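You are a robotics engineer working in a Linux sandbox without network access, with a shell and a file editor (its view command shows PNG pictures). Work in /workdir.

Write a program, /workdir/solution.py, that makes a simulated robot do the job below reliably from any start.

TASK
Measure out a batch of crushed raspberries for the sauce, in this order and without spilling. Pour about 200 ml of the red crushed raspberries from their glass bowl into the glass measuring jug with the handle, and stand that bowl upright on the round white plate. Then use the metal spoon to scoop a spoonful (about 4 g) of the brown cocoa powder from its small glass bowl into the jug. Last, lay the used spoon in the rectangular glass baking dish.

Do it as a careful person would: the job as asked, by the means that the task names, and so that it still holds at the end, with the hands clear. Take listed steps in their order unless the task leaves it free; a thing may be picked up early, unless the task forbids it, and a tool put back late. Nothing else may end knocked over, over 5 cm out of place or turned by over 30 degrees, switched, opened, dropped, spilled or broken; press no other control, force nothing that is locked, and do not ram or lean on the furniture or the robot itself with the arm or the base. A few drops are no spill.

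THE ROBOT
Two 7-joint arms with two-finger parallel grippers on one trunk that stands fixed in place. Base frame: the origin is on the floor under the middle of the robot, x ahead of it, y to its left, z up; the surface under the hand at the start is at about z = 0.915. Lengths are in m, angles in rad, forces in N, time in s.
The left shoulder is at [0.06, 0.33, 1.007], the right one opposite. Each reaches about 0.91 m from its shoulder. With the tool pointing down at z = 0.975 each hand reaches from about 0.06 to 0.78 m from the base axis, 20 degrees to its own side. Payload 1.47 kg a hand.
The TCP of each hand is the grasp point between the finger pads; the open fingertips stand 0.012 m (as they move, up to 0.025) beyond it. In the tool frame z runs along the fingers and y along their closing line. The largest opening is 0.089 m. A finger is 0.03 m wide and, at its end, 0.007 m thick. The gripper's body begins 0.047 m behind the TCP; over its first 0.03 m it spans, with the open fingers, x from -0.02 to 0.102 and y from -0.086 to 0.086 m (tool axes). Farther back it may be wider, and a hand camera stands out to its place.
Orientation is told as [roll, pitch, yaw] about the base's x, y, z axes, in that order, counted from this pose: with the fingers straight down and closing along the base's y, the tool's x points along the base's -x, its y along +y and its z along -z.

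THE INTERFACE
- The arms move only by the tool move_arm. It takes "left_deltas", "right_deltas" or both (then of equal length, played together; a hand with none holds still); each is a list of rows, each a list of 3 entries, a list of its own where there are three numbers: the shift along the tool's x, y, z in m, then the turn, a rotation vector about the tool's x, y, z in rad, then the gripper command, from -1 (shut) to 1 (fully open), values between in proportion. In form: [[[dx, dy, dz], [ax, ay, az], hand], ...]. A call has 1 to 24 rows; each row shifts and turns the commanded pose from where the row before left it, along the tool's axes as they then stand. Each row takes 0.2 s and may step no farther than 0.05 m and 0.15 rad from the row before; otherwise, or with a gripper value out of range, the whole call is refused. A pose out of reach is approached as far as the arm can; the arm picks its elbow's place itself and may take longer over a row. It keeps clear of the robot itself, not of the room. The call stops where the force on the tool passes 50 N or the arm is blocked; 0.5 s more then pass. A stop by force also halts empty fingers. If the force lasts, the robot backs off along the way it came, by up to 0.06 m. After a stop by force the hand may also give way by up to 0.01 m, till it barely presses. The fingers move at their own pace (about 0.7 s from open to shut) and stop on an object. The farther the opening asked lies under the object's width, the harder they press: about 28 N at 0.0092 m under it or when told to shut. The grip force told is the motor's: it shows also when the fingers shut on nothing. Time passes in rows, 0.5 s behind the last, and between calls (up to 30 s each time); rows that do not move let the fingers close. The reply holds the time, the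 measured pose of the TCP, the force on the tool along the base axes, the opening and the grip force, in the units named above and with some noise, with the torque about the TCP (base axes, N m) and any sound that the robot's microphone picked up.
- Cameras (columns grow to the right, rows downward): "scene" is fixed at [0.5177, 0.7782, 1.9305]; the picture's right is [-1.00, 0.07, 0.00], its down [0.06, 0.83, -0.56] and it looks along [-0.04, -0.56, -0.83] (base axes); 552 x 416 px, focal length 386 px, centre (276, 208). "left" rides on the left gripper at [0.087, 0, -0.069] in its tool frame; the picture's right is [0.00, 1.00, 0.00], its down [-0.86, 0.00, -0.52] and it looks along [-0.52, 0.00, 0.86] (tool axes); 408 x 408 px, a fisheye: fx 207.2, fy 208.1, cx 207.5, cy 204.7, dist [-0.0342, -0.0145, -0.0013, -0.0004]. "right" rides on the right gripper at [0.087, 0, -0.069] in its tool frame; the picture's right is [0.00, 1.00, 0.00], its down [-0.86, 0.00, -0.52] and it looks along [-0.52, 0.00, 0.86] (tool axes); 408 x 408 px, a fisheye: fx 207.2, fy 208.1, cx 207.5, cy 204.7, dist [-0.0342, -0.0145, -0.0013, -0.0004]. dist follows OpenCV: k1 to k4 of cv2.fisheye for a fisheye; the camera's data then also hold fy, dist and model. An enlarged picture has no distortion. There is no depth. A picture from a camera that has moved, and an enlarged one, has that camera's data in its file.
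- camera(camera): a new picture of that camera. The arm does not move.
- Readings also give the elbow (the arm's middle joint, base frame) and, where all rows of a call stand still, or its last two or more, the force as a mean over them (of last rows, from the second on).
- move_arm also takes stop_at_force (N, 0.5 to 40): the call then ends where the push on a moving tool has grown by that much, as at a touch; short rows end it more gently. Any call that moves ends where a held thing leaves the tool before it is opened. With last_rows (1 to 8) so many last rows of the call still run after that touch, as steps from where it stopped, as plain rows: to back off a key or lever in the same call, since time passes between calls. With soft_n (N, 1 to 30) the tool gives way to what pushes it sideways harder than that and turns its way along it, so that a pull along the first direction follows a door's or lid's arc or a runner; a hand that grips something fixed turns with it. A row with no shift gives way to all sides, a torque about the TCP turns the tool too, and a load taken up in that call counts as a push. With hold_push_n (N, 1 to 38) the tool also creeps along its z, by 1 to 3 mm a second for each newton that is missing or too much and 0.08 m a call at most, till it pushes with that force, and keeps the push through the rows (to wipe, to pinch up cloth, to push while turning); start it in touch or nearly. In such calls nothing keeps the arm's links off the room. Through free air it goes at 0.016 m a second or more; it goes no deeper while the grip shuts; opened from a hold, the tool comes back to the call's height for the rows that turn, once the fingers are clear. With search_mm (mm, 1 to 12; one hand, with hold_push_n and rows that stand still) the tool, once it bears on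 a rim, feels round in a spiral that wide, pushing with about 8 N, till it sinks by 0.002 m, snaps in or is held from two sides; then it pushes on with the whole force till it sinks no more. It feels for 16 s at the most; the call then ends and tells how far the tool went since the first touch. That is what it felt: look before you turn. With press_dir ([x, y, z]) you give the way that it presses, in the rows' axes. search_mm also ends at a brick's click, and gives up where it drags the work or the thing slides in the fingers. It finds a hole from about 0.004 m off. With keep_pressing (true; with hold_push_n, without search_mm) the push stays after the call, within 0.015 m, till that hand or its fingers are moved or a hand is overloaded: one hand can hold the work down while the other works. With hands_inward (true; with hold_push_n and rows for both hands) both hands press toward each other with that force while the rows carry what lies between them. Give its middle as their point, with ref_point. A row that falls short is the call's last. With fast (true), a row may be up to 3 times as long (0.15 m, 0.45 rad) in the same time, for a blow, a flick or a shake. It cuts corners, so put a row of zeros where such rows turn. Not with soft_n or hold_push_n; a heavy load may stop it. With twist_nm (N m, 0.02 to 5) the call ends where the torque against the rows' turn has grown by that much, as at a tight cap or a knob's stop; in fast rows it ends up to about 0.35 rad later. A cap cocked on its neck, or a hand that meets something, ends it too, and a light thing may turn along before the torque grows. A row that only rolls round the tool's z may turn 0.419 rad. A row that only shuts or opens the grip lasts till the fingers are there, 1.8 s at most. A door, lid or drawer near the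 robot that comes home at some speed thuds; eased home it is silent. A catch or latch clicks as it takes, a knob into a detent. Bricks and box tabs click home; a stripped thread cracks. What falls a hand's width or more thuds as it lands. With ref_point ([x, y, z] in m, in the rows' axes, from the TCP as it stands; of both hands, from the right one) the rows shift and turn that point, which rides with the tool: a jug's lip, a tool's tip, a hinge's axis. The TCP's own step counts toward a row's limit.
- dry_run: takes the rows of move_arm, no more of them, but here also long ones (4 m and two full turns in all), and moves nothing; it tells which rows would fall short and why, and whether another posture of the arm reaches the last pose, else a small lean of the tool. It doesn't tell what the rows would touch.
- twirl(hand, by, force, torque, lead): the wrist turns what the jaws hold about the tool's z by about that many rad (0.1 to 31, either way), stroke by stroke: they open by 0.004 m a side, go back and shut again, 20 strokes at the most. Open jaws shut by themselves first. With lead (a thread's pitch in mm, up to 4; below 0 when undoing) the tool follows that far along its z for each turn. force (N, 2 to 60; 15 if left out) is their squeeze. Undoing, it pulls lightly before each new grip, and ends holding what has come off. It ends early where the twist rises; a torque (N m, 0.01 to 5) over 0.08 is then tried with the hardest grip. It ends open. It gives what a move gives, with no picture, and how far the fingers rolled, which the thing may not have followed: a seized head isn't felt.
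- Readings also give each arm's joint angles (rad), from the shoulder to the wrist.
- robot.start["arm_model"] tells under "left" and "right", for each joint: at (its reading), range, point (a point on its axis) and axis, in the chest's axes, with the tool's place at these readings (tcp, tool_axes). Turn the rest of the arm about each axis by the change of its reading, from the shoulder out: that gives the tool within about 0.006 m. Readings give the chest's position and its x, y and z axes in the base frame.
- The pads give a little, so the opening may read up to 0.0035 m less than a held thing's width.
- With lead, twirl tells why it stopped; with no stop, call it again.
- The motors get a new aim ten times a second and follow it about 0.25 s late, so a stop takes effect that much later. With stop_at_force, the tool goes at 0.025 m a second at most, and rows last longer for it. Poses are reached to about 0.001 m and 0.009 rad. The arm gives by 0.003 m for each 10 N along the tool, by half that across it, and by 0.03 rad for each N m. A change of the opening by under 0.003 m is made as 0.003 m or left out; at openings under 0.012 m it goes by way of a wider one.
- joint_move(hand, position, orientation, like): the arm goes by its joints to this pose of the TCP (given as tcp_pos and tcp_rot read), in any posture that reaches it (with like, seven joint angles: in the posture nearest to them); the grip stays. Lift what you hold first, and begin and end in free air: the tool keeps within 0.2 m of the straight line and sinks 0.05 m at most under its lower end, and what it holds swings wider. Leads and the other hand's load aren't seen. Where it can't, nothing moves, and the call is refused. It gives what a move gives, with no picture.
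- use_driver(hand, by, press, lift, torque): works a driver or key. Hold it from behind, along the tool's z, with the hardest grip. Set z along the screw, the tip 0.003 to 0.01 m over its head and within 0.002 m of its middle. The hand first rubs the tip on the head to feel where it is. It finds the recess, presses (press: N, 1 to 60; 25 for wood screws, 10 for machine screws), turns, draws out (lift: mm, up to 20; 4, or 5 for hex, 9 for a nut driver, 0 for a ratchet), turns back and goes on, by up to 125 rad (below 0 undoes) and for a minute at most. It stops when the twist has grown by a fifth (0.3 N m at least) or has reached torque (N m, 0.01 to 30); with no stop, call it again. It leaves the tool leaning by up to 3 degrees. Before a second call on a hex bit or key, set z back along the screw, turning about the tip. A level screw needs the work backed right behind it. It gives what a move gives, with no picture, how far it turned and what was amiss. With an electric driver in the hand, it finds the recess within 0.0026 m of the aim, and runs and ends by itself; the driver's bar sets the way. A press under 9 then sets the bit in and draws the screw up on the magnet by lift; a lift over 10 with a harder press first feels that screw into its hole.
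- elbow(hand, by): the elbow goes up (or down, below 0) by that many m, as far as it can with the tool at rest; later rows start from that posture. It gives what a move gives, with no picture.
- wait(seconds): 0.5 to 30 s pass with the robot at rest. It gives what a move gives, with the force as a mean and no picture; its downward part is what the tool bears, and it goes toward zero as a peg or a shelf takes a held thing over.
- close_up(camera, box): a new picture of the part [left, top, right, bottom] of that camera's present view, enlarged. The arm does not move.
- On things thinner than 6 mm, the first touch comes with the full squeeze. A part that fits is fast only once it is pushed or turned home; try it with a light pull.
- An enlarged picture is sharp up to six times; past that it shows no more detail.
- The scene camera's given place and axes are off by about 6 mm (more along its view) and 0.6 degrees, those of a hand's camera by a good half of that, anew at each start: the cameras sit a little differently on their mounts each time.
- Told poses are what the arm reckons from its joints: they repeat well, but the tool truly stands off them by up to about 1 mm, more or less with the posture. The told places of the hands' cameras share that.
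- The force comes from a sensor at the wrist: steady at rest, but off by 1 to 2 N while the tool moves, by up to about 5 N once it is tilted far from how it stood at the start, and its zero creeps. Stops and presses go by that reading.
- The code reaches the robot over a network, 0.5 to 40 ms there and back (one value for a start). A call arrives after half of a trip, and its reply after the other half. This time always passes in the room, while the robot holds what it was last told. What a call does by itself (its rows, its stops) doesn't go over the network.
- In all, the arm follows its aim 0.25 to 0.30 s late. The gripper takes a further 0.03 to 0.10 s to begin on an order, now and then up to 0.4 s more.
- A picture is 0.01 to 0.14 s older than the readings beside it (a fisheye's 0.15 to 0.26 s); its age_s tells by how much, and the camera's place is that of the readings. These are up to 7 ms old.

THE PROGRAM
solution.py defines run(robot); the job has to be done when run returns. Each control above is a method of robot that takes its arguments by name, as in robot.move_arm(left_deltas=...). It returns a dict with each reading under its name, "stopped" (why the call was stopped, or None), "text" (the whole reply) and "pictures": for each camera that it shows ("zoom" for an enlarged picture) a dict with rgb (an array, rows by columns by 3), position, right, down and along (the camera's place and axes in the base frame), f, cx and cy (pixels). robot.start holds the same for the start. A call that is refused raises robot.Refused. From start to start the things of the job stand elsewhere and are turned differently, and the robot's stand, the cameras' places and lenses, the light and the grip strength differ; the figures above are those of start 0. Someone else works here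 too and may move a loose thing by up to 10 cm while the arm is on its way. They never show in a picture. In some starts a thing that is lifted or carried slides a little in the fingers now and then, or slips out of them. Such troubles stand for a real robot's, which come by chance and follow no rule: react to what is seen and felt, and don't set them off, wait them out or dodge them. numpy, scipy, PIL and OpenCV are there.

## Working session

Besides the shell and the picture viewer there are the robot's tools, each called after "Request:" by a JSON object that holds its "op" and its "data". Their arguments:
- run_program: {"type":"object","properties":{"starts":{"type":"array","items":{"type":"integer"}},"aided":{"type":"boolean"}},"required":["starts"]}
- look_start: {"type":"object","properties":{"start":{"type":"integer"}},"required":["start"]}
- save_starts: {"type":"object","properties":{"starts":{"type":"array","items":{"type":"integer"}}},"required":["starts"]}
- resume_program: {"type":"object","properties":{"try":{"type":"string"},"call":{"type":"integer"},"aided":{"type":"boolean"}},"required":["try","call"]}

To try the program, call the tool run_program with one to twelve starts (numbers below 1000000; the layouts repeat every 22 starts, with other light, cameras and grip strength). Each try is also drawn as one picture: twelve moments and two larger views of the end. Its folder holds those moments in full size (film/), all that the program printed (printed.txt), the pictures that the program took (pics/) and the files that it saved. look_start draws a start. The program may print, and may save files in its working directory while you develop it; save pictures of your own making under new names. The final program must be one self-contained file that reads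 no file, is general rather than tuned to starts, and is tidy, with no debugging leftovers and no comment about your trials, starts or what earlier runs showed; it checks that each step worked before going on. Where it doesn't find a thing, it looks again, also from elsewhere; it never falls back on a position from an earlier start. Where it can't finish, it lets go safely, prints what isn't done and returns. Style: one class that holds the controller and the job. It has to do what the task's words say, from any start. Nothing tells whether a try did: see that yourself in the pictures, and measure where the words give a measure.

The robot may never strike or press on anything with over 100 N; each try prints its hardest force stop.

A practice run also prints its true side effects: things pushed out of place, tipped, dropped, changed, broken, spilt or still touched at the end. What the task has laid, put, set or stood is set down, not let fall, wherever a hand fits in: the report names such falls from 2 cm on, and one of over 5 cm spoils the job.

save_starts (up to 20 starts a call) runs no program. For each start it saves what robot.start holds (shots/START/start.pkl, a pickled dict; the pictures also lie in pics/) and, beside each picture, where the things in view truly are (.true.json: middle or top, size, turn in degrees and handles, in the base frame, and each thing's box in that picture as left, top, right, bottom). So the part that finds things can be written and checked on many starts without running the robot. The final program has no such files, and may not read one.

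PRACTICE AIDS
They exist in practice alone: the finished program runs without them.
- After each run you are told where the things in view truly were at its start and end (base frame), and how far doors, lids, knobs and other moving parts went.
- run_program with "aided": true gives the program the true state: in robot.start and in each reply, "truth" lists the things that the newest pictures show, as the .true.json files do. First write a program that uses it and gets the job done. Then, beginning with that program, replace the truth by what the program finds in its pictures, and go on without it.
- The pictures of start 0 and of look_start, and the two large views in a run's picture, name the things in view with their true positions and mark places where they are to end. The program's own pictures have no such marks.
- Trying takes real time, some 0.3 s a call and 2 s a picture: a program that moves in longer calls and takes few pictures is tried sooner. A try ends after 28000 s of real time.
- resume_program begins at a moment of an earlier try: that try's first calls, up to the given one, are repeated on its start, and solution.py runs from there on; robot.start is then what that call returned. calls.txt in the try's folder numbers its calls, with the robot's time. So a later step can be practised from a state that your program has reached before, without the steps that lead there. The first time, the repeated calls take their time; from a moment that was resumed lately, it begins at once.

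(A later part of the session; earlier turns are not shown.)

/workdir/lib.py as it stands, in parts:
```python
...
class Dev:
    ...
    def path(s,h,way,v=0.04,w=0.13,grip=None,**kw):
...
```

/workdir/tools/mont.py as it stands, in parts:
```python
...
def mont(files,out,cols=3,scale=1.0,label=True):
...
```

```bash
cd /workdir && ls && cat build.sh && cat src/a_head.py
```

```text
__pycache__
build.sh
dev.py
job.py
kin.py
lib.py
pics
runs
shots
solution.py
src
start0
tools
view
#!/bin/sh
cat /workdir/src/*.py > /workdir/job.py
"""Pour 200 ml of raspberries into the jug, add a spoonful of cocoa, and put bowl and spoon away."""
import cv2
import numpy as np
from scipy import ndimage
from scipy.optimize import least_squares
from scipy.spatial.transform import Rotation

HANDS = ("left", "right")
AHEAD, ACROSS, UP = np.eye(3)
COMPASS = np.radians(np.arange(0, 360, 15))
TOOL_DOWN = np.diag([-1.0, 1.0, -1.0])
COUNTER = 0.915

# Sizes of the round things: radius and height of the rim.
ROUND = {"bowl": (0.0875, 0.079), "jug": (0.074, 0.115), "cocoa": (0.048, 0.051), "plate": (0.099, 0.020)}
DISH_HALF, DISH_FLOOR, DISH_HEIGHT = np.array([0.195, 0.12]), np.array([0.145, 0.095]), 0.052

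# Balls (x, y, z, radius in the thing's own frame) that cover the lamp, the bowl and the spoon.
LAMP_BALLS = np.array([[0, 0, -0.04, 0.09], [-0.04, 0.02, 0.43, 0.05], [-0.085, 0.08, 0.425, 0.07]]
                      + [[0, 0, z, 0.03] for z in np.arange(0.06, 0.45, 0.045)])
BOWL_BALLS = np.array([[0.06 * np.cos(a), 0.06 * np.sin(a), 0.052, 0.028] for a in np.arange(8) * np.pi / 4]
                      + [[0.035 * np.cos(a), 0.035 * np.sin(a), 0.025, 0.026] for a in np.arange(4) * np.pi / 2])
SPOON_BALLS = np.array([[0.085, 0, 0.002, 0.011], [0.06, 0.009, 0, 0.011], [0.06, -0.009, 0, 0.011],
                        [-0.05, 0, -0.004, 0.006], [-0.09, 0, -0.006, 0.006]])
SPOON_TIP, SPOON_HEAD = np.array([0.095, 0, 0.003]), np.array([0.063, 0, 0.003])

# The hand's camera in the tool frame: place, and the picture's right, down and view axes as columns.
LENS = np.array([0.0875, 0.0, -0.0694])
LENS_AXES = np.array([[0.0, -0.8566, -0.516], [1.0, 0.0, 0.0], [0.0, -0.516, 0.8566]])

# Balls (x, y, z, radius in the tool frame) that cover the gripper's body, its camera and the wrist.
HAND_BALLS = np.array([[0, y, -0.067, 0.022] for y in (-0.05, -0.025, 0, 0.025, 0.05)]
                      + [[0, y, -0.11, 0.038] for y in (-0.025, 0.025)]
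                      + [[-0.035, 0, -0.115, 0.026], [0.087, 0, -0.076, 0.028], [0.05, 0, -0.11, 0.018],
                         [0, 0, -0.16, 0.045], [0, 0, -0.21, 0.05], [0, 0, -0.26, 0.058]])


def length(v):
    return np.linalg.norm(v, axis=-1)


def unit(v):
    v = np.asarray(v, float)
    return v / np.maximum(length(v), 1e-12)[..., None]


def heading(angle):
    """Level unit vectors at these angles from the base's x."""
    return np.stack([np.cos(angle), np.sin(angle), np.zeros_like(angle, float)], -1)


def bearing(v):
    return np.arctan2(v[..., 1], v[..., 0])


def wrap(angle):
    return (angle + np.pi) % (2 * np.pi) - np.pi


def turn(axis, angle):
    """Rotation matrices about an axis; both may be arrays."""
    vector = unit(axis) * np.asarray(angle, float)[..., None]
    return Rotation.from_rotvec(vector.reshape(-1, 3)).as_matrix().reshape(vector.shape + (3,))


def turn_vector(matrix):
    return Rotation.from_matrix(matrix.reshape(-1, 3, 3)).as_rotvec().reshape(matrix.shape[:-1])


def pose(place=(0, 0, 0), axes=np.eye(3)):
    """Homogeneous transforms from places and rotation matrices."""
    place = np.asarray(place, float)
    out = np.zeros(np.broadcast_shapes(place.shape[:-1], axes.shape[:-2]) + (4, 4))
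    out[..., :3, :3], out[..., :3, 3], out[..., 3, 3] = axes, place, 1
    return out


def spun(axis, angle):
    return pose(axes=turn(axis, angle))


def moved(frame, points):
    """Points given in a frame, expressed in that frame's parent."""
    return np.asarray(points) @ np.swapaxes(frame[..., :3, :3], -1, -2) + (
        frame[..., None, :3, 3] if np.ndim(points) > 1 else frame[..., :3, 3])


def between(a, b, share):
    """The pose that lies this share of the way from a to b."""
    vector = turn_vector(b[..., :3, :3] @ np.swapaxes(a[..., :3, :3], -1, -2))
    return pose(a[..., :3, 3] + share * (b[..., :3, 3] - a[..., :3, 3]),
                turn(vector, share * length(vector)) @ a[..., :3, :3])


def tool_axes(along, closing):
    along = unit(along)
    closing = unit(closing - along * np.sum(closing * along, -1)[..., None])
    return np.stack([np.cross(closing, along), closing, along], -1)


def project(picture, points):
    """Pixels at which points of the base frame appear."""
    offset = np.asarray(points, float) - picture["position"]
    x, y, z = offset @ picture["right"], offset @ picture["down"], offset @ picture["along"]
    if picture.get("model") == "fisheye":
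        radius = np.hypot(x, y) + 1e-12
        angle = np.minimum(np.arctan2(radius, z), 1.4)
        scale = angle * np.polyval([*picture["dist"][::-1], 1], angle ** 2) / radius
    else:
        scale = 1 / np.maximum(z, 1e-4)
    return np.stack([picture["cx"] + picture["f"] * x * scale,
                     picture["cy"] + picture.get("fy", picture["f"]) * y * scale], -1)


def rays(picture, pixels):
    pixels = np.asarray(pixels, float)
    x = (pixels[..., 0] - picture["cx"]) / picture["f"]
    y = (pixels[..., 1] - picture["cy"]) / picture.get("fy", picture["f"])
    z = np.ones_like(x)
    if picture.get("model") == "fisheye":
        bent = np.clip(np.hypot(x, y), 1e-9, 1.2)
        angle = bent
        for _ in range(10):
            angle = bent / np.polyval([*picture["dist"][::-1], 1], angle ** 2)
        z = np.hypot(x, y) / np.tan(angle)
    return unit(x[..., None] * picture["right"] + y[..., None] * picture["down"] + z[..., None] * picture["along"])


def on_level(picture, pixels, height):
    """Where the rays of these pixels meet a level plane."""
    ray = rays(picture, pixels)
    return picture["position"] + ray * ((height - picture["position"][2]) / np.minimum(ray[..., 2], -1e-3))[..., None]
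```

```bash
cd /workdir && cat src/b_motion.py
```

```text
class Cook:
    """Holds the controller and the job."""

    def __init__(self, robot):
        self.robot = robot
        self.now = dict(robot.start)
        self.chest = np.array(self.now["chest position"])
        self.aim = {hand: self.tool(hand) for hand in HANDS}
        self.opening = {hand: min(self.now[hand + "_gripper_width"], 0.089) for hand in HANDS}
        self.load = {hand: np.zeros((0, 4)) for hand in HANDS}
        self.things = {}
        self.random = np.random.default_rng(0)

    # ---------------------------------------------------------------- readings

    def call(self, control, **arguments):
        reply = getattr(self.robot, control)(**arguments)
        self.now.update(reply)
        return reply

    def tool(self, hand):
        axes = Rotation.from_euler("xyz", self.now[hand + "_tcp_rot"]).as_matrix() @ TOOL_DOWN
        return pose(self.now[hand + "_tcp_pos"], axes)

    def joints(self, hand):
        return np.array(self.now[hand + "_joint angles"])

    def lift_force(self, hand, seconds=1.0):
        """The mean upward force on the tool at rest."""
        return self.call("wait", seconds=seconds)[hand + "_mean force"][2]

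    # -------------------------------------------------------------- arm model

    def forward(self, hand, q):
        """Tool poses, joint places and joint axes for rows of joint angles."""
        model = self.robot.start["arm_model"][hand]
        change = np.atleast_2d(q) - model["at"]
        axes, shift = np.tile(np.eye(3), (len(change), 1, 1)), np.tile(self.chest, (len(change), 1))
        places, hinges = np.empty((2, len(change), 7, 3))
        for i, (point, axis) in enumerate(zip(np.array(model["point"]), unit(model["axis"]))):
            places[:, i], hinges[:, i] = axes @ point + shift, axes @ axis
            cross, angle = np.cross(np.eye(3), axis), change[:, i, None, None]
            axes = axes @ (np.eye(3) + np.sin(angle) * cross + (1 - np.cos(angle)) * (cross @ cross))
            shift = places[:, i] - axes @ point
        return pose(axes @ model["tcp"] + shift, axes @ np.transpose(model["tool_axes"])), places, hinges

    def limits(self, hand):
        return np.transpose(self.robot.start["arm_model"][hand]["range"])

    def solve(self, hand, goals, q, steps, raise_elbow=0.0):
        """Joint angles near q that reach the goals, found as the arm finds them, and by how much they miss."""
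        low, high = self.limits(hand)
        for step in range(steps + 1):
            tool, places, hinges = self.forward(hand, q)
            twist = goals[..., :3, :3] @ np.swapaxes(tool[:, :3, :3], 1, 2)
            sine = (twist[:, [2, 0, 1], [1, 2, 0]] - twist[:, [1, 2, 0], [2, 0, 1]]) / 2
            angle = np.arctan2(length(sine), (np.trace(twist, axis1=1, axis2=2) - 1) / 2)
            error = np.c_[goals[..., :3, 3] - tool[:, :3, 3], 0.3 * unit(sine) * angle[:, None]]
            if step == steps:
                return q, length(error)
            error *= np.minimum(1, 0.12 / (length(error) + 1e-9))[:, None]
            columns = np.concatenate([np.cross(hinges, tool[:, None, :3, 3] - places), 0.3 * hinges], 2)
            jacobian = np.swapaxes(columns, 1, 2)
            wish = -raise_elbow * q * [0, 0, 1, 0, 0, 0, 0] * (step < steps - 4)
            rest = error[..., None] - jacobian @ wish[..., None]
            change = columns @ np.linalg.solve(jacobian @ columns + 1e-4 * np.eye(6), rest)
            q = np.clip(q + wish + change[..., 0], low + 0.03, high - 0.03)

    def postures(self, hand, goals):
        """Elbow-up postures for tool poses, and by how much they miss."""
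        sign = -1 if hand == "left" else 1
        toward = bearing(goals[:, :3, 3] - 0.2 * goals[:, :3, 2] - self.shoulder(hand))
        q = np.tile([0, -0.1, 0, 1.6, 0, 1.4, 0.0], (len(goals), 1))
        q[:, 0] = sign * toward
        rest = np.swapaxes(self.forward(hand, q)[0][:, :3, :3], 1, 2) @ goals[:, :3, :3]
        q[:, 6] = sign * np.arctan2(rest[:, 1, 0] - rest[:, 0, 1], rest[:, 0, 0] + rest[:, 1, 1])
        return self.solve(hand, goals, q, 24, 0.3)

    def shoulder(self, hand):
        return self.chest + self.robot.start["arm_model"][hand]["point"][0]

    def balls(self, hand, q, opening=None, load=None):
        """Centres and radii of balls over the arm, the hand, the fingers and what they hold."""
        tool, places, hinges = self.forward(hand, q)
        opening = self.opening[hand] if opening is None else opening
        side, tip = opening / 2 + 0.005, self.fingertip(opening) - 0.008
        fingers = [[x, s * y, z, r] for s in (-1, 1) for x, y, z, r in (
            (-0.008, side, tip, 0.008), (0.008, side, tip, 0.008), (0, side + 0.004, -0.015, 0.014),
            (0, side / 2 + 0.045, -0.05, 0.016))]
        own = np.r_[HAND_BALLS, fingers, self.load[hand] if load is None else load]
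        shoulder, elbow, wrist = places[:, 1], places[:, 3], places[:, 5]
        forearm = hinges[:, 4] * np.sum((elbow - wrist) * hinges[:, 4], -1)[:, None]
        links = [(shoulder + elbow) / 2, elbow] + [wrist + share * forearm for share in (0.75, 0.5, 0.25, 0)]
        radii = np.r_[0.075, 0.085, 0.065, 0.055, 0.055, 0.062, own[:, 3]]
        return np.concatenate([np.stack(links, 1), moved(tool, own[:, :3])], 1), radii

    @staticmethod
    def fingertip(opening):
        """How far the fingertips stand beyond the TCP."""
        return np.interp(opening, [0, 0.025, 0.04, 0.089], [0.025, 0.0245, 0.023, 0.012])

    def room(self, centres, skip=()):
        """Distances from points to the nearest thing on the counter."""
        nearest = np.full(centres.shape[:-1], 1.0)
        for name, thing in self.things.items():
            if name in skip or name == "spoon":
                continue
            local = (centres - thing[:3, 3]) @ thing[:3, :3]
            flat = local[..., :2]
            if name == "lamp":
                gaps = length(local[..., None, :] - LAMP_BALLS[:, :3]) - LAMP_BALLS[:, 3]
                nearest = np.minimum(nearest, gaps.min(-1))
                continue
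            if name == "dish":
                outside = length(np.maximum(np.abs(flat) - DISH_HALF, 0))
                sideways, above = np.maximum(outside, (DISH_FLOOR - np.abs(flat)).min(-1)), local[..., 2] - DISH_HEIGHT
            else:
                sideways, above = length(flat) - ROUND[name][0] - 0.003, local[..., 2] - ROUND[name][1]
            if name == "jug":
                for end in (-0.095, 0.062):
                    sideways = np.minimum(sideways, length(flat - [end, 0]) - 0.026)
            nearest = np.minimum(nearest, np.hypot(np.maximum(sideways, 0), np.maximum(above, 0))
                                 + np.minimum(np.maximum(sideways, above), 0))
        return nearest

    def clearance(self, hand, q, touching=(), opening=None, load=None, alone=False):
        """The least gap between the arm and the room; the fingers and their load may touch what is named."""
        centres, radii = self.balls(hand, q, opening, load)
        tips = 6 + len(HAND_BALLS)
        gaps = np.c_[self.room(centres[:, :tips]), self.room(centres[:, tips:], touching)]
        floor = centres[..., 2] - COUNTER
        floor[:, 0] = 1
        if "counter" in touching:
            floor[:, tips:] = 1
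        gaps = np.minimum(gaps, floor) - radii
        gaps[:, :6] -= 0.015
        other = HANDS[hand == "left"]
        for top, radius in ((self.chest + [-0.03, 0, 1], 0.06), (self.shoulder(hand), 0.075)):
            offset = centres[:, 5:] - top
            offset[..., 2] = np.maximum(offset[..., 2], 0)
            gaps[:, 5:] = np.minimum(gaps[:, 5:], length(offset) - radius - radii[5:])
        own = length(centres[:, 6:, None] - centres[:, None, :4]) - radii[6:, None] - radii[:4]
        least = np.minimum(gaps.min(1), own.min((1, 2)) + 0.01)
        if not alone:
            theirs, their_radii = self.balls(other, self.joints(other))
            apart = length(centres[:, :, None] - theirs[0]) - radii[:, None] - their_radii
            least = np.minimum(least, apart.min((1, 2)) - 0.01)
        return least

    def merit(self, hand, q, miss, **around):
        """How good postures are: positive where they reach their pose, within the joints' range and clear."""
        low, high = self.limits(hand)
        spare = np.minimum(q - low, high - q)
        spare[:, 3] = np.minimum(spare[:, 3], 2 * (q[:, 3] - 0.4))
        worst = np.minimum(self.clearance(hand, q, **around), 0.1 * (spare.min(1) - 0.1))
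        return np.where(miss < 0.002, np.minimum(worst, 0.06), np.minimum(worst, 0) - miss)

    def rehearse(self, hand, q, way, **around):
        """Follow a way (poses, or rows of poses) in thought; gives the last postures and the least merit."""
        q = np.tile(q, (len(way[-1]), 1)) if np.ndim(q) == 1 and np.ndim(way[-1]) == 3 else np.atleast_2d(q)
        least = np.full(len(q), np.inf)
        for goals in way:
            q, miss = self.solve(hand, goals, q, 5)
            least = np.minimum(least, self.merit(hand, q, miss, **around))
        return q, least

    # ----------------------------------------------------------------- moving

    def rows(self, hand, way, speed, spin):
        """Rows for move_arm that lead through the poses at these speeds (m/s, rad/s)."""
        grip = float(np.clip(self.opening[hand] / 0.0445 - 1, -1, 1))
        rows, last = [], self.aim[hand]
        for goal in way:
            count = max(length(goal[:3, 3] - last[:3, 3]) / min(0.2 * speed, 0.048),
                        length(turn_vector(last[:3, :3].T @ goal[:3, :3])) / min(0.2 * spin, 0.145))
            count, first = max(1, int(np.ceil(count - 1e-6))), last
            for i in range(count):
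                following = between(first, goal, (i + 1) / count)
                step = np.linalg.inv(last) @ following
                rows.append(([step[:3, 3].tolist(), turn_vector(step[:3, :3]).tolist(), grip], following))
                last = following
        return rows

    def follow(self, hand, way, speed=0.15, spin=0.6, **options):
        """Move the tool through the poses; gives the reason if the arm stopped early."""
        rows = self.rows(hand, way, speed, spin)
        for first in range(0, len(rows), 24):
            part = rows[first:first + 24]
            reply = self.call("move_arm", **{hand + "_deltas": [row for row, _ in part]}, **options)
            self.aim[hand] = part[-1][1]
            off = length(self.tool(hand)[:3, 3] - self.aim[hand][:3, 3])
            if reply["stopped"] or off > 0.012:
                self.aim[hand] = self.tool(hand)
                return reply["stopped"] or "the arm fell short"
        return None

    def shifted(self, hand, shift):
        return pose(shift) @ self.aim[hand]

    def set_fingers(self, hand, opening):
        self.opening[hand] = opening
        self.follow(hand, [self.aim[hand]] * 2)
        return self.now[hand + "_gripper_width"]

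    def joint_way(self, hand, goal):
        """Postures through which the arm gets to the goal in free air, or None."""
        start = self.joints(hand)
        needed = min(0.02, self.clearance(hand, np.array([start, goal])).min() - 0.004)

        def free(a, b):
            shares = np.linspace(0, 1, 3 + int(np.abs(b - a).max() / 0.06))[:, None]
            return self.clearance(hand, a + shares * (b - a)).min() >= needed

        if free(start, goal):
            return [start, goal]
        low, high = self.limits(hand)
        for attempt in range(400):
            spread = self.random.normal(size=7) * (0.1 + attempt / 600) * [1, 1, 0.3, 1, 0.6, 1, 1]
            lifted = spread + np.array([0, -0.3, 0, -0.2, 0, 0.4, 0]) * self.random.uniform(0, 1.5)
            shares = ((0.5,), (0.1, 0.9))[attempt % 2]
            stops = [start] + [np.clip(start + s * (goal - start) + lifted, low + 0.1, high - 0.1) for s in shares]
            if all(free(a, b) for a, b in zip(stops, stops[1:] + [goal])):
                return stops + [goal]
        return None

    def travel(self, hand, goal):
        """Go to a posture by short joint moves along a checked way."""
        stops = self.joint_way(hand, goal)
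        if stops is None:
            return False
        for a, b in zip(stops, stops[1:]):
            count = int(np.ceil(max(np.abs(b - a)[:6].max() / 0.9, abs(b - a)[6] / 1.8, 0.01)))
            for i in range(count):
                q = a + (b - a) * (i + 1) / count
                target = self.forward(hand, q)[0][0]
                angles = Rotation.from_matrix(target[:3, :3] @ TOOL_DOWN).as_euler("xyz")
                try:
                    reply = self.call("joint_move", hand=hand, position=target[:3, 3].tolist(),
                                      orientation=angles.tolist(), like=q.tolist())
                except self.robot.Refused:
                    return False
                self.aim[hand] = self.tool(hand)
                if reply["stopped"]:
                    return False
        return True

    def reach(self, hand, goals, preference=0.0):
        """Go to the best of these tool poses; gives its index, or None."""
        goals = np.reshape(goals, (-1, 4, 4))
        q, miss = self.postures(hand, goals)
        merit = self.merit(hand, q, miss)
        score = np.minimum(merit, 0.04) + preference - 0.002 * np.abs(q - self.joints(hand)).max(1)
        for i in np.argsort(-np.where(merit > 0.005, score, -1))[:3]:
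            if merit[i] > 0.005 and self.travel(hand, q[i]):
                return i
        return None

    def park(self, hand):
        """Draw the arm back, high and to its own side."""
        return self.travel(hand, np.array([-1.31, -0.39, 0, 1.9, 1.25, 2.19, -1.7]))
```

```bash
cd /workdir && cat src/c_plan.py && cat dev.py
```

```text
    # --------------------------------------------------------------- planning
    #
    # A stage is a choice of ways for a carried thing: its poses (ways x steps), a cost for each way, and what
    # the fingers and the thing may touch on it. A grip is the pose of the tool in the frame of that thing.

    @staticmethod
    def carried(balls, grip):
        return np.c_[moved(np.linalg.inv(grip), balls[:, :3]), balls[:, 3]]

    @staticmethod
    def transit(a, b, steps=10):
        """Poses from a to b that climb early and sink late."""
        way = []
        for share in np.arange(1, steps + 1) / steps:
            goal = between(a, b, share)
            rise = b[..., 2, 3] - a[..., 2, 3]
            goal[..., 2, 3] = a[..., 2, 3] + rise * np.clip(2 * share - (rise < 0), 0, 1)
            way.append(goal)
        return way

    def chain(self, hand, grip, balls, stages, held=False):
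        """The cheapest choice of one way from each stage that the arm can run through in one piece.

        Gives its cost, its first posture and the index of each way, or None. It begins where the arm is
        if the thing is held and must stay level; else the arm may take any posture first.
        """
        around = dict(load=self.carried(balls, grip), opening=0.02)
        last = (self.aim[hand][None], self.joints(hand)[None]) if held else None
        total, firsts, picks = np.zeros(1), self.joints(hand)[None], np.zeros((1, 0), int)
        for ways, cost, touching in stages:
            ways = np.swapaxes(ways @ grip, 0, 1)
            begin, _ = self.postures(hand, ways[0])
            q, margin = self.rehearse(hand, begin, ways, touching=touching, **around)
            after = np.flatnonzero(margin > 0.004)
            if not len(after):
                return None
            if last is None:
                before, q, margin, firsts = np.arange(len(after)), q[after], margin[after], begin[after]
                total, picks = np.zeros(len(after)), np.zeros((len(after), 0), int)
                cost = cost[after]
            else:
                before, after = (a.ravel() for a in np.meshgrid(np.arange(len(total)), after))
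                swing = np.abs(begin[after] - last[1][before]).max(1)
                cost = cost[after] + 0.3 * swing
                likely = np.argsort(total[before] + cost - 60 * np.minimum(margin[after], 0.02))[:160]
                before, after, cost = before[likely], after[likely], cost[likely]
                q, passing = self.rehearse(hand, last[1][before], self.transit(last[0][before], ways[0][after]), **around)
                q, margin = self.rehearse(hand, q, ways[:, after], touching=touching, **around)
                margin = np.minimum(margin, passing)
            total = total[before] + cost + 60 * (0.02 - np.minimum(margin, 0.02))
            order = np.array([i for i in np.argsort(total) if margin[i] > 0.004], int)
            order = order[np.sort(np.unique(after[order], return_index=True)[1])]
            if not len(order):
                return None
            total, firsts, last = total[order], firsts[before[order]], (ways[-1][after[order]], q[order])
            picks = np.c_[picks[before[order]], after[order]]
        return total[0], firsts[0], picks[0]

    @staticmethod
    def bowl_grip(lean, side, depth=0.039):
        """A pinch on the wall, leaning round the closing line, with the fingertips that far under the rim."""
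        radius, height = ROUND["bowl"]
        wall, lean = turn(ACROSS, np.radians(17)), np.radians(lean)
        axes = wall @ tool_axes(-UP, side * AHEAD) @ turn(ACROSS, lean)
        inside = depth - 0.025 * np.cos(lean) - 0.015 * np.sin(lean)
        return pose([radius - 0.001, 0, height] - inside * wall @ UP, axes)

    def lifting(self, bowl):
        ways = pose(bowl[:3, 3]) @ spun(UP, COMPASS)[:, None] @ pose(np.outer([0.06, 0, 0.06, 0.14], UP))
        return ways, np.zeros(len(ways)), ("counter",)

    def pouring_pose(self, direction, lip, tilt):
        """The bowl tilted by that many degrees with its lip, which lies that far round from the grip, over the jug."""
        radius, height = ROUND["bowl"]
        above = ROUND["jug"][1] + np.interp(tilt, [0, 20, 30, 45, 60], [0.104, 0.084, 0.068, 0.05, 0.038])
        spout = pose(np.multiply.outer(above, UP) + 0.005 * AHEAD) @ spun(ACROSS, np.radians(tilt))
        return (pose(self.things["jug"][:3, 3]) @ spun(UP, direction) @ spout @ pose([-radius, 0, -height])
                @ spun(UP, -np.asarray(lip)))

    @staticmethod
    def pouring_choices():
        direction, lip = np.meshgrid(COMPASS, np.radians([180, 155, -155, 130, -130]))
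        return direction.ravel(), lip.ravel()

    def pouring(self):
        direction, lip = self.pouring_choices()
        ways = self.pouring_pose(direction[:, None], lip[:, None], np.array([0, 18, 36, 54, 70, 36, 0]))
        return ways, 1.2 * (np.pi - np.abs(lip)) ** 2, ("jug",)

    def standing(self, hand, place):
        """Ways that bring the bowl down on the place, from above or, to reach farther, from the shoulder's side."""
        back = heading(bearing(self.shoulder(hand) - place))
        ways, cost = [], []
        for short in (0, 0.008, 0.016):
            for coming, height in ((0, 0.09), (0.06, 0.09), (0.06, 0.05)):
                steps = place + short * back + [coming * back + height * UP, 0.035 * UP, 0 * UP]
                ways.append(pose(steps) @ spun(UP, COMPASS)[:, None])
                cost.append(np.full(len(COMPASS), 70 * short + coming))
        return np.concatenate(ways), np.concatenate(cost), ("counter", "plate")

    def plan_bowl(self):
        """The hand, grip and ways with which the bowl can be lifted, poured from and stood on the plate."""
        bowl, best = self.things.pop("bowl"), None
        for hand in sorted(HANDS, key=lambda hand: length(self.shoulder(hand) - bowl[:3, 3])):
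            stages = [self.lifting(bowl), self.pouring(), self.standing(hand, self.things["plate"][:3, 3] + 0.006 * UP)]
            for lean in (0, 15, 30, 40, 50):
                for side in (1, -1):
                    extra = (lean / 30) ** 2
                    if best is None or extra < best[0]:
                        grip = self.bowl_grip(lean, side)
                        found = self.chain(hand, grip, BOWL_BALLS, stages)
                        if found and (best is None or found[0] + extra < best[0]):
                            best = found[0] + extra, hand, grip, found[1], stages[0][0][found[2][0], 1], (lean, side, found[2])
        self.things["bowl"] = bowl
        return best and best[1:] + (best[0],)

    @staticmethod
    def spoon_grip(lean):
        """A grip on the handle's edges, with the fingertips' rear corner on the counter and the camera over the head."""
        axes = turn(ACROSS, -np.radians(lean)) @ tool_axes(-UP, -ACROSS)
        return pose([-0.018, 0, -0.009] - axes @ [-0.015, 0, 0.025], axes)

    @staticmethod
    def spoon_pose(place, direction, point, pitch, roll=0.0):
        """The spoon with a point of it at the place, pitched head down and rolled by that many degrees."""
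        axes = turn(UP, direction) @ turn(ACROSS, np.radians(pitch)) @ turn(AHEAD, np.radians(roll))
        return pose(place - axes @ point, axes)

    def scooping(self, depth=0.0):
        ahead, height, pitch = np.array([
            [-0.020, 0.085, 42], [-0.018, 0.040, 45], [-0.004, 0.017, 45], [0.010, 0.012, 42], [0.023, 0.014, 35],
            [0.031, 0.020, 27], [0.034, 0.032, 17], [0.034, 0.047, 7], [0.034, 0.064, 0], [0.034, 0.145, 0]]).T
        height = height - depth * np.array([0, 0, 1, 1, 1, 0.7, 0.3, 0, 0, 0])
        direction = COMPASS[:, None]
        tip = self.things["cocoa"][:3, 3] + ahead[:, None] * heading(direction) + height[:, None] * UP
        return self.spoon_pose(tip, direction, SPOON_TIP, pitch), np.zeros(len(COMPASS)), ("cocoa", "counter")

    def tipping(self):
        """Ways that turn the spoon over in the mouth of the jug, head down or on its side."""
        ways, cost = [], []
        share = np.array([0, 0.25, 0.5, 0.75, 1, 0.5])
        for pitch, roll, sink, extra in ((92, 0, 0.02, 0.2), (45, 70, 0.015, 0), (45, -70, 0.015, 0),
                                         (25, 95, 0, 0.3), (25, -95, 0, 0.3)):
            height = ROUND["jug"][1] + 0.03 + np.array([0, 0, -0.5, -1, -1, 0]) * sink + [0, 0, 0, 0, 0, 0.02]
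            head = self.things["jug"][:3, 3] + height[:, None] * UP
            ways.append(self.spoon_pose(head, COMPASS[:, None], SPOON_HEAD, share * pitch, share * roll))
            cost.append(np.full(len(COMPASS), extra))
        return np.concatenate(ways), np.concatenate(cost), ("jug",)

    def laying(self):
        """Ways that bring the spoon down flat on the floor of the dish."""
        x, y, yaw = (a.ravel() for a in np.meshgrid(np.arange(-4, 5) * 0.025, np.arange(-3, 4) * 0.02, COMPASS))
        spoon = pose(np.c_[x, y, np.full(len(x), 0.016)]) @ spun(UP, yaw)
        spare = (DISH_FLOOR - np.abs(moved(spoon, SPOON_BALLS[:, :3])[..., :2]) - SPOON_BALLS[:, 3:]).min((1, 2))
        inside = spare > 0.008
        ways = self.things["dish"] @ pose(np.outer([0.065, 0.03, 0], UP)) @ spoon[inside, None]
        return ways, 40 * np.maximum(0.04 - spare[inside], 0), ("counter",)

    @staticmethod
    def picking(spoon):
        return (pose(np.outer([0.07, 0, 0.07], UP)) @ spoon)[None], np.zeros(1), ("counter",)
import sys,pickle,time,os
from job import *
np.set_printoptions(precision=4,suppress=True,linewidth=200)
class Dev(Cook):
    def __init__(s,robot):
        if 'arm_model' not in robot.start: robot.start['arm_model']=pickle.load(open('/workdir/shots/0/start.pkl','rb'))['arm_model']
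        super().__init__(robot); s.log=[]; s.tr={}; s.note(robot.start)
    def note(s,r):
        for t in r.get('truth',[]) or []: s.tr[t['name']]=t
    def call(s,c,**a):
        try: r=super().call(c,**a)
        except s.robot.Refused as e: print('REFUSED',c,e); raise
        s.note(r)
        if r.get('stopped'): print('   STOP',c,r['stopped'][:130])
        for k,p in (r.get('pictures') or {}).items():
            s.log.append(dict(tag=getattr(s,'tag',''),cam=a.get('camera'),kind=k,pic=p,truth=dict(s.tr),state={k:v for k,v in s.now.items() if k not in('pictures','text','truth','arm_model')}))
        return r
    def truth(s,n):
        for k,t in s.tr.items():
            if n in k: return t
    def know(s):
        for k,n in dict(bowl='empty glass',jug='jug',cocoa='cocoa',plate='plate',dish='dish',spoon='spoon').items():
            t=s.truth(n if n!='dish' else 'baking dish')
            if t is None: continue
            c=np.array(t['centre']); c[2]=t['foot_top_z'][0]; a=np.radians(t['yaw'])
            if k=='jug': c=c+heading(a)*0.0175
            s.things[k]=pose(c,turn(UP,a))
    def say(s,h,tag=''):
        l=s.now; T=s.tool(h); A=s.aim[h]
        print(f"{tag} t={l['clock']} {h} p={T[:3,3]} err={((T-A)[:3,3]*1000).round(1)} F={l[h+'_force']} mF={l.get(h+'_mean force')} T={l[h+'_torque']} w={l[h+'_gripper_width']} gf={l[h+'_gripper_force']} q={l[h+'_joint angles']}")
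    def cam(s,c,tag=''):
        s.tag=tag; return s.call('camera',camera=c)['pictures'][c]
    def camdata(s,c):
        if c=='scene':
            if not hasattr(s,'scene_'): s.scene_=(s.robot.start.get('pictures') or {}).get('scene') or s.cam('scene')
            return s.scene_
        T=s.tool(c); A=T[:3,:3]@LENS_AXES
        return dict(position=moved(T,LENS),right=A[:,0],down=A[:,1],along=A[:,2],f=207.2,fy=208.1,cx=207.5,cy=204.7,dist=[-0.0342,-0.0145,-0.0013,-0.0004],model='fisheye')
    def zoom(s,c,P,rad,tag=''):
        s.tag=tag
        cd=s.camdata(c); P=np.array(P,float); u=project(cd,P); k=cd['f']*rad/np.linalg.norm(P-cd['position'])
        W,H=(552,416) if c=='scene' else (408,408)
        box=[int(max(0,u[0]-k)),int(max(0,u[1]-k)),int(min(W,u[0]+k)),int(min(H,u[1]+k))]
        return s.call('close_up',camera=c,box=box)['pictures']['zoom']
    def save(s): pickle.dump(s.log,open('log.pkl','wb'))
    def eye(s,h,eye,target):
        a=unit(np.array(target)-eye); G=[]
        d0=unit(np.cross(a,np.cross(a,UP+[1e-3,0,0])))
        for r in np.arange(0,6.28,0.3927):
            d=turn(a,r)@d0; R=Rotation.from_matrix(np.c_[np.cross(d,a),d,a]@LENS_AXES.T).as_matrix()
            G.append(pose(np.array(eye)-R@LENS,R))
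        i=s.reach(h,np.array(G),0.01*np.cos(np.arange(0,6.28,0.3927)))
        if i is None: print('NO VIEW',h,eye)
        return i
def go(robot,job):
    d=Dev(robot)
    try: job(d)
    finally: d.save()
class Fake:
    Refused=RuntimeError
    def __init__(s,n):
        import json
        s.start=pickle.load(open(f'/workdir/shots/{n}/start.pkl','rb'))
        s.start['truth']=[t for c in ('left','right','scene') for t in json.load(open(f'/workdir/shots/{n}/pics/000_{c}.true.json'))['things']]
def spoon_str(t):
    c=np.array(t['centre']); h=np.array(t['handles'][0]); ft=t['foot_top_z']
    return f"c={c} yaw={t['yaw']} tilt={t['tilt']} pitch~{np.degrees(np.arcsin(np.clip((h[2]+0.001-c[2])/0.0265,-1,1))):.0f} ext={ft[1]-ft[0]:.3f}"
TIP=np.array([0.095,0,0.003])
def spoon_pose(tip,u,P,roll=0):
    R=turn(UP,bearing(u))@turn([0,1,0],np.radians(P))@turn([1,0,0],np.radians(roll))
    return pose(np.array(tip)-R@TIP,R)
def grab_spoon(d,h,lean=30,back=0.022):
    t=d.truth('spoon'); S=np.array(t['centre']); u=heading(np.radians(t['yaw']))
    lean=np.radians(lean); z=-UP*np.cos(lean)+u*np.sin(lean); R=tool_axes(z,np.cross(-UP,u))
    d.set_fingers(h,0.025)
    G=S-u*back-u*0.025*np.sin(lean); G[2]=0.947
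    print('reach',d.reach(h,pose(G+UP*0.06,R)))
    d.follow(h,[pose(G+UP*0.02,R),pose(G,R)],speed=0.08); d.follow(h,[pose(G-UP*0.012,R)],speed=0.01,stop_at_force=3)
    d.set_fingers(h,0); d.say(h,'gripped')
    grip=np.linalg.inv(d.tool(h))@pose(S,turn(UP,bearing(u)))
    d.follow(h,[d.shifted(h,UP*0.12)],speed=0.06); print('lift',spoon_str(d.truth('spoon')))
    return grip
_know=Dev.know
def know(s):
    _know(s)
    s.things['spoon'][2,3]+=0.009
    s.things['lamp']=s.lamp_truth()
Dev.know=know

CLOTH=[(.831,-.141),(.875,-.295),(.72,-.235),(.78,-.19),(.727,-.04),(.826,-.336),(.86,-.285),(.829,-.28),(.87,-.285),(.875,-.285),(.492,-.806),(.87,-.29),(.827,-.241),(.85,-.245),(.86,-.242),(.78,-.19),(.87,-.185),(.82,-.335),(.83,-.235),(.86,-.258),(.865,-.29),(.819,-.296)]
JUGS={}
def layout_of(s):
    import json
    if not JUGS:
        for n in range(22):
            JUGS[n]=[t['centre'] for t in json.load(open(f'/workdir/shots/{n}/pics/000_scene.true.json'))['things'] if t['name'] in('side plate','spoon')]
    me=np.array([s.truth('side plate')['centre'],s.truth('spoon')['centre']])
    return min(JUGS,key=lambda n:length(np.array(JUGS[n])-me).min())
def lamp_truth(s):
    n=layout_of(s); R=turn(UP,np.radians(-45 if n==10 else 0))
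    return pose(np.r_[CLOTH[n],0.915]+R@[-0.027,-0.2435,0],R)
Dev.lamp_truth=lamp_truth
PARK=np.array([-1.31, -0.39, 0, 1.9, 1.25, 2.19, -1.7])
def fake(n):
    d=Dev(Fake(n)); d.know()
    for h in HANDS: d.now[h+'_joint angles']=PARK; d.opening[h]=0.0; d.aim[h]=d.forward(h,PARK)[0][0]
    return d
def true_spoon(d):
    t=d.truth('spoon'); return pose(t['centre'],turn(UP,np.radians(t['yaw'])))
def pick(d,h,lean):
    S=true_spoon(d); g=d.spoon_grip(lean); r=d.chain(h,g,SPOON_BALLS,[d.picking(S)])
    d.set_fingers(h,0.025); assert d.travel(h,r[1])
    S=true_spoon(d)
    d.follow(h,[pose(UP*0.07)@S@g,pose(UP*0.006)@S@g],speed=0.08); d.follow(h,[pose(-UP*0.006)@S@g],speed=0.01,stop_at_force=3)
    d.set_fingers(h,0); g2=np.linalg.inv(S)@d.tool(h); print('gripped',d.now[h+'_gripper_width'],d.now[h+'_gripper_force'],(g2-g)[:3,3])
    d.follow(h,[d.shifted(h,UP*0.08)],speed=0.06); print('lift',spoon_str(d.truth('spoon')))
    d.load[h]=d.carried(SPOON_BALLS,g2)
    return g2
```

```bash
cd /workdir && ls runs tools view shots | head -150; cat tools/mont.py; cat tools/lay.py; cat solution.py; ls *.py
```

```text
runs:
003_start21
005_start0
006_start0
007_start0
008_start0
009_start20
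010_start20
011_start20
011_start42
012_start42
012_start8
013_start0
014_start0
015_start110
015_start111
015_start112
015_start113
015_start114
015_start115
015_start116
015_start117
015_start118
015_start119
015_start120
016_start114
017_start0
018_start0
018_start110
019_start110
019_start111
019_start113
019_start114
019_start115
019_start116
019_start118
019_start119
020_start110
020_start115
021_start0
021_start113
022_start0
022_start113
023_start0
023_start113

shots:
0
1
10
109
11
12
13
14
15
16
17
18
19
2
20
21
22
23
24
25
26
27
28
29
3
30
31
32
33
34
35
36
37
38
39
4
40
41
42
43
5
54
6
65
7
76
8
87
9

tools:
lay.py
mont.py
t1.py
t2.py
t3.py
t4.py
t5.py
t6.py
t7.py
t8.py

view:
a.png
m0.png
m1.png
import cv2,numpy as np,sys
def mont(files,out,cols=3,scale=1.0,label=True):
    ims=[]
    for f in files:
        im=cv2.imread(f) if isinstance(f,str) else f
        if scale!=1: im=cv2.resize(im,None,fx=scale,fy=scale,interpolation=cv2.INTER_CUBIC if scale>1 else cv2.INTER_AREA)
        else: im=im.copy()
        if label and isinstance(f,str): cv2.putText(im,f.split('/')[-1][:-4],(3,14),0,0.5,(0,255,255),1)
        ims.append(im)
    h=max(i.shape[0] for i in ims); w=max(i.shape[1] for i in ims)
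    ims=[cv2.copyMakeBorder(i,0,h-i.shape[0],0,w-i.shape[1],0) for i in ims]
    while len(ims)%cols: ims.append(np.zeros_like(ims[0]))
    cv2.imwrite(out,np.vstack([np.hstack(ims[i:i+cols]) for i in range(0,len(ims),cols)]))
if __name__=='__main__':
    mont(sys.argv[3:],'/workdir/view/a.png',int(sys.argv[1]),float(sys.argv[2]))
import json,pickle,sys
for s in map(int,sys.argv[1:]):
    th={}
    for c in ['left','right','scene']:
        for t in json.load(open(f'shots/{s}/pics/000_{c}.true.json'))['things']:
            if 'size' in t or t['name'] not in th: th[t['name']]=t
    st=pickle.load(open(f'shots/{s}/start.pkl','rb'))
    print('---',s,'L',st['left_tcp_pos'],'R',st['right_tcp_pos'],'cam',st['pictures']['scene']['position'],st['pictures']['scene']['f'])
    o=''
    for n,t in sorted(th.items()):
        if 'size' in t: o+=f"  {n.split()[-1]}:{t['centre'][0]},{t['centre'][1]}"+(f" y{t['yaw']:.0f}" if n.split()[-1] in('dish','jug','spoon') else '')+(f" TILT{t['tilt']} {t['centre']}" if t['tilt'] else '')+(f" h{t['handles'][0][:2]}" if n.split()[-1] in('jug','spoon') else '')
        else: o+='\n      '+str(t)
    print(o)
import sys; sys.path.insert(0,'/workdir')
from dev import *
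def run(robot): go(robot,job)
def job(d):
    g='left'; A=d.aim[g]
    def series(tag,n=10): print(tag,round(d.now['clock']),[d.lift_force(g,2.5) for _ in range(n)])
    series('rest',24)
    for k in range(5):
        d.follow(g,[pose(UP*0.03)@A,A],speed=0.05); series('updown',6)
    for k in range(5):
        d.follow(g,[A@spun(AHEAD,0.5),A],spin=0.4); series('tilt',6)
    o=[]
    for k in range(16):
        d.follow(g,[A@spun(AHEAD,0.1),A],spin=0.4); o.append(d.lift_force(g,1))
    print(o); series('rest',24)
dev.py
job.py
kin.py
lib.py
solution.py
```

View /workdir/start0/pics/000_scene.png

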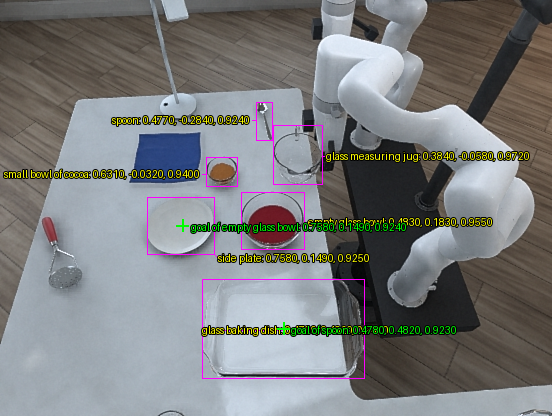

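```bash
cd /workdir && cat > tools/show.py <<'E'
import sys,pickle,cv2,numpy as np
sys.path.insert(0,'/workdir/tools'); from mont import mont
run,cols,scale=sys.argv[1],int(sys.argv[2]),float(sys.argv[3]); tags=sys.argv[4:]
L=pickle.load(open(f'/workdir/runs/{run}/log.pkl','rb'))
ims=[]
for i,e in enumerate(L):
    if not tags or any(e['tag']==t or (t.endswith('*') and e['tag'].startswith(t[:-1])) or t==str(i) for t in tags):
        im=np.ascontiguousarray(e['pic']['rgb'][...,::-1]); cv2.putText(im,f"{i} {e['tag']} {e['cam']}",(3,16),0,0.6,(0,255,255),2); ims.append(im)
print(len(L),len(ims),[i.shape for i in ims][:6])
mont(ims,'/workdir/view/a.png',cols,scale)
E
python tools/show.py 015_start112 3 1 base
```

```text
21 3 [(416, 552, 3), (408, 408, 3), (408, 408, 3)]
```

View /workdir/view/a.png

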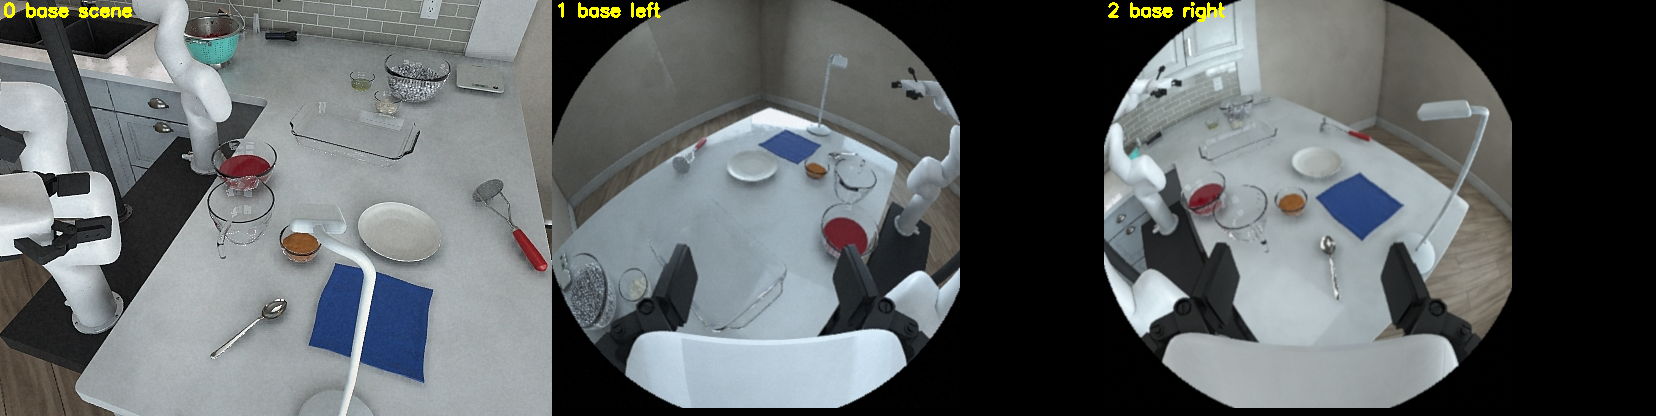

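```bash
cd /workdir && python tools/show.py 015_start112 6 0.6 bowl jug cocoa plate dish spoon
```

```text
21 18 [(416, 552, 3), (408, 408, 3), (408, 408, 3), (416, 552, 3), (408, 408, 3), (408, 408, 3)]
```

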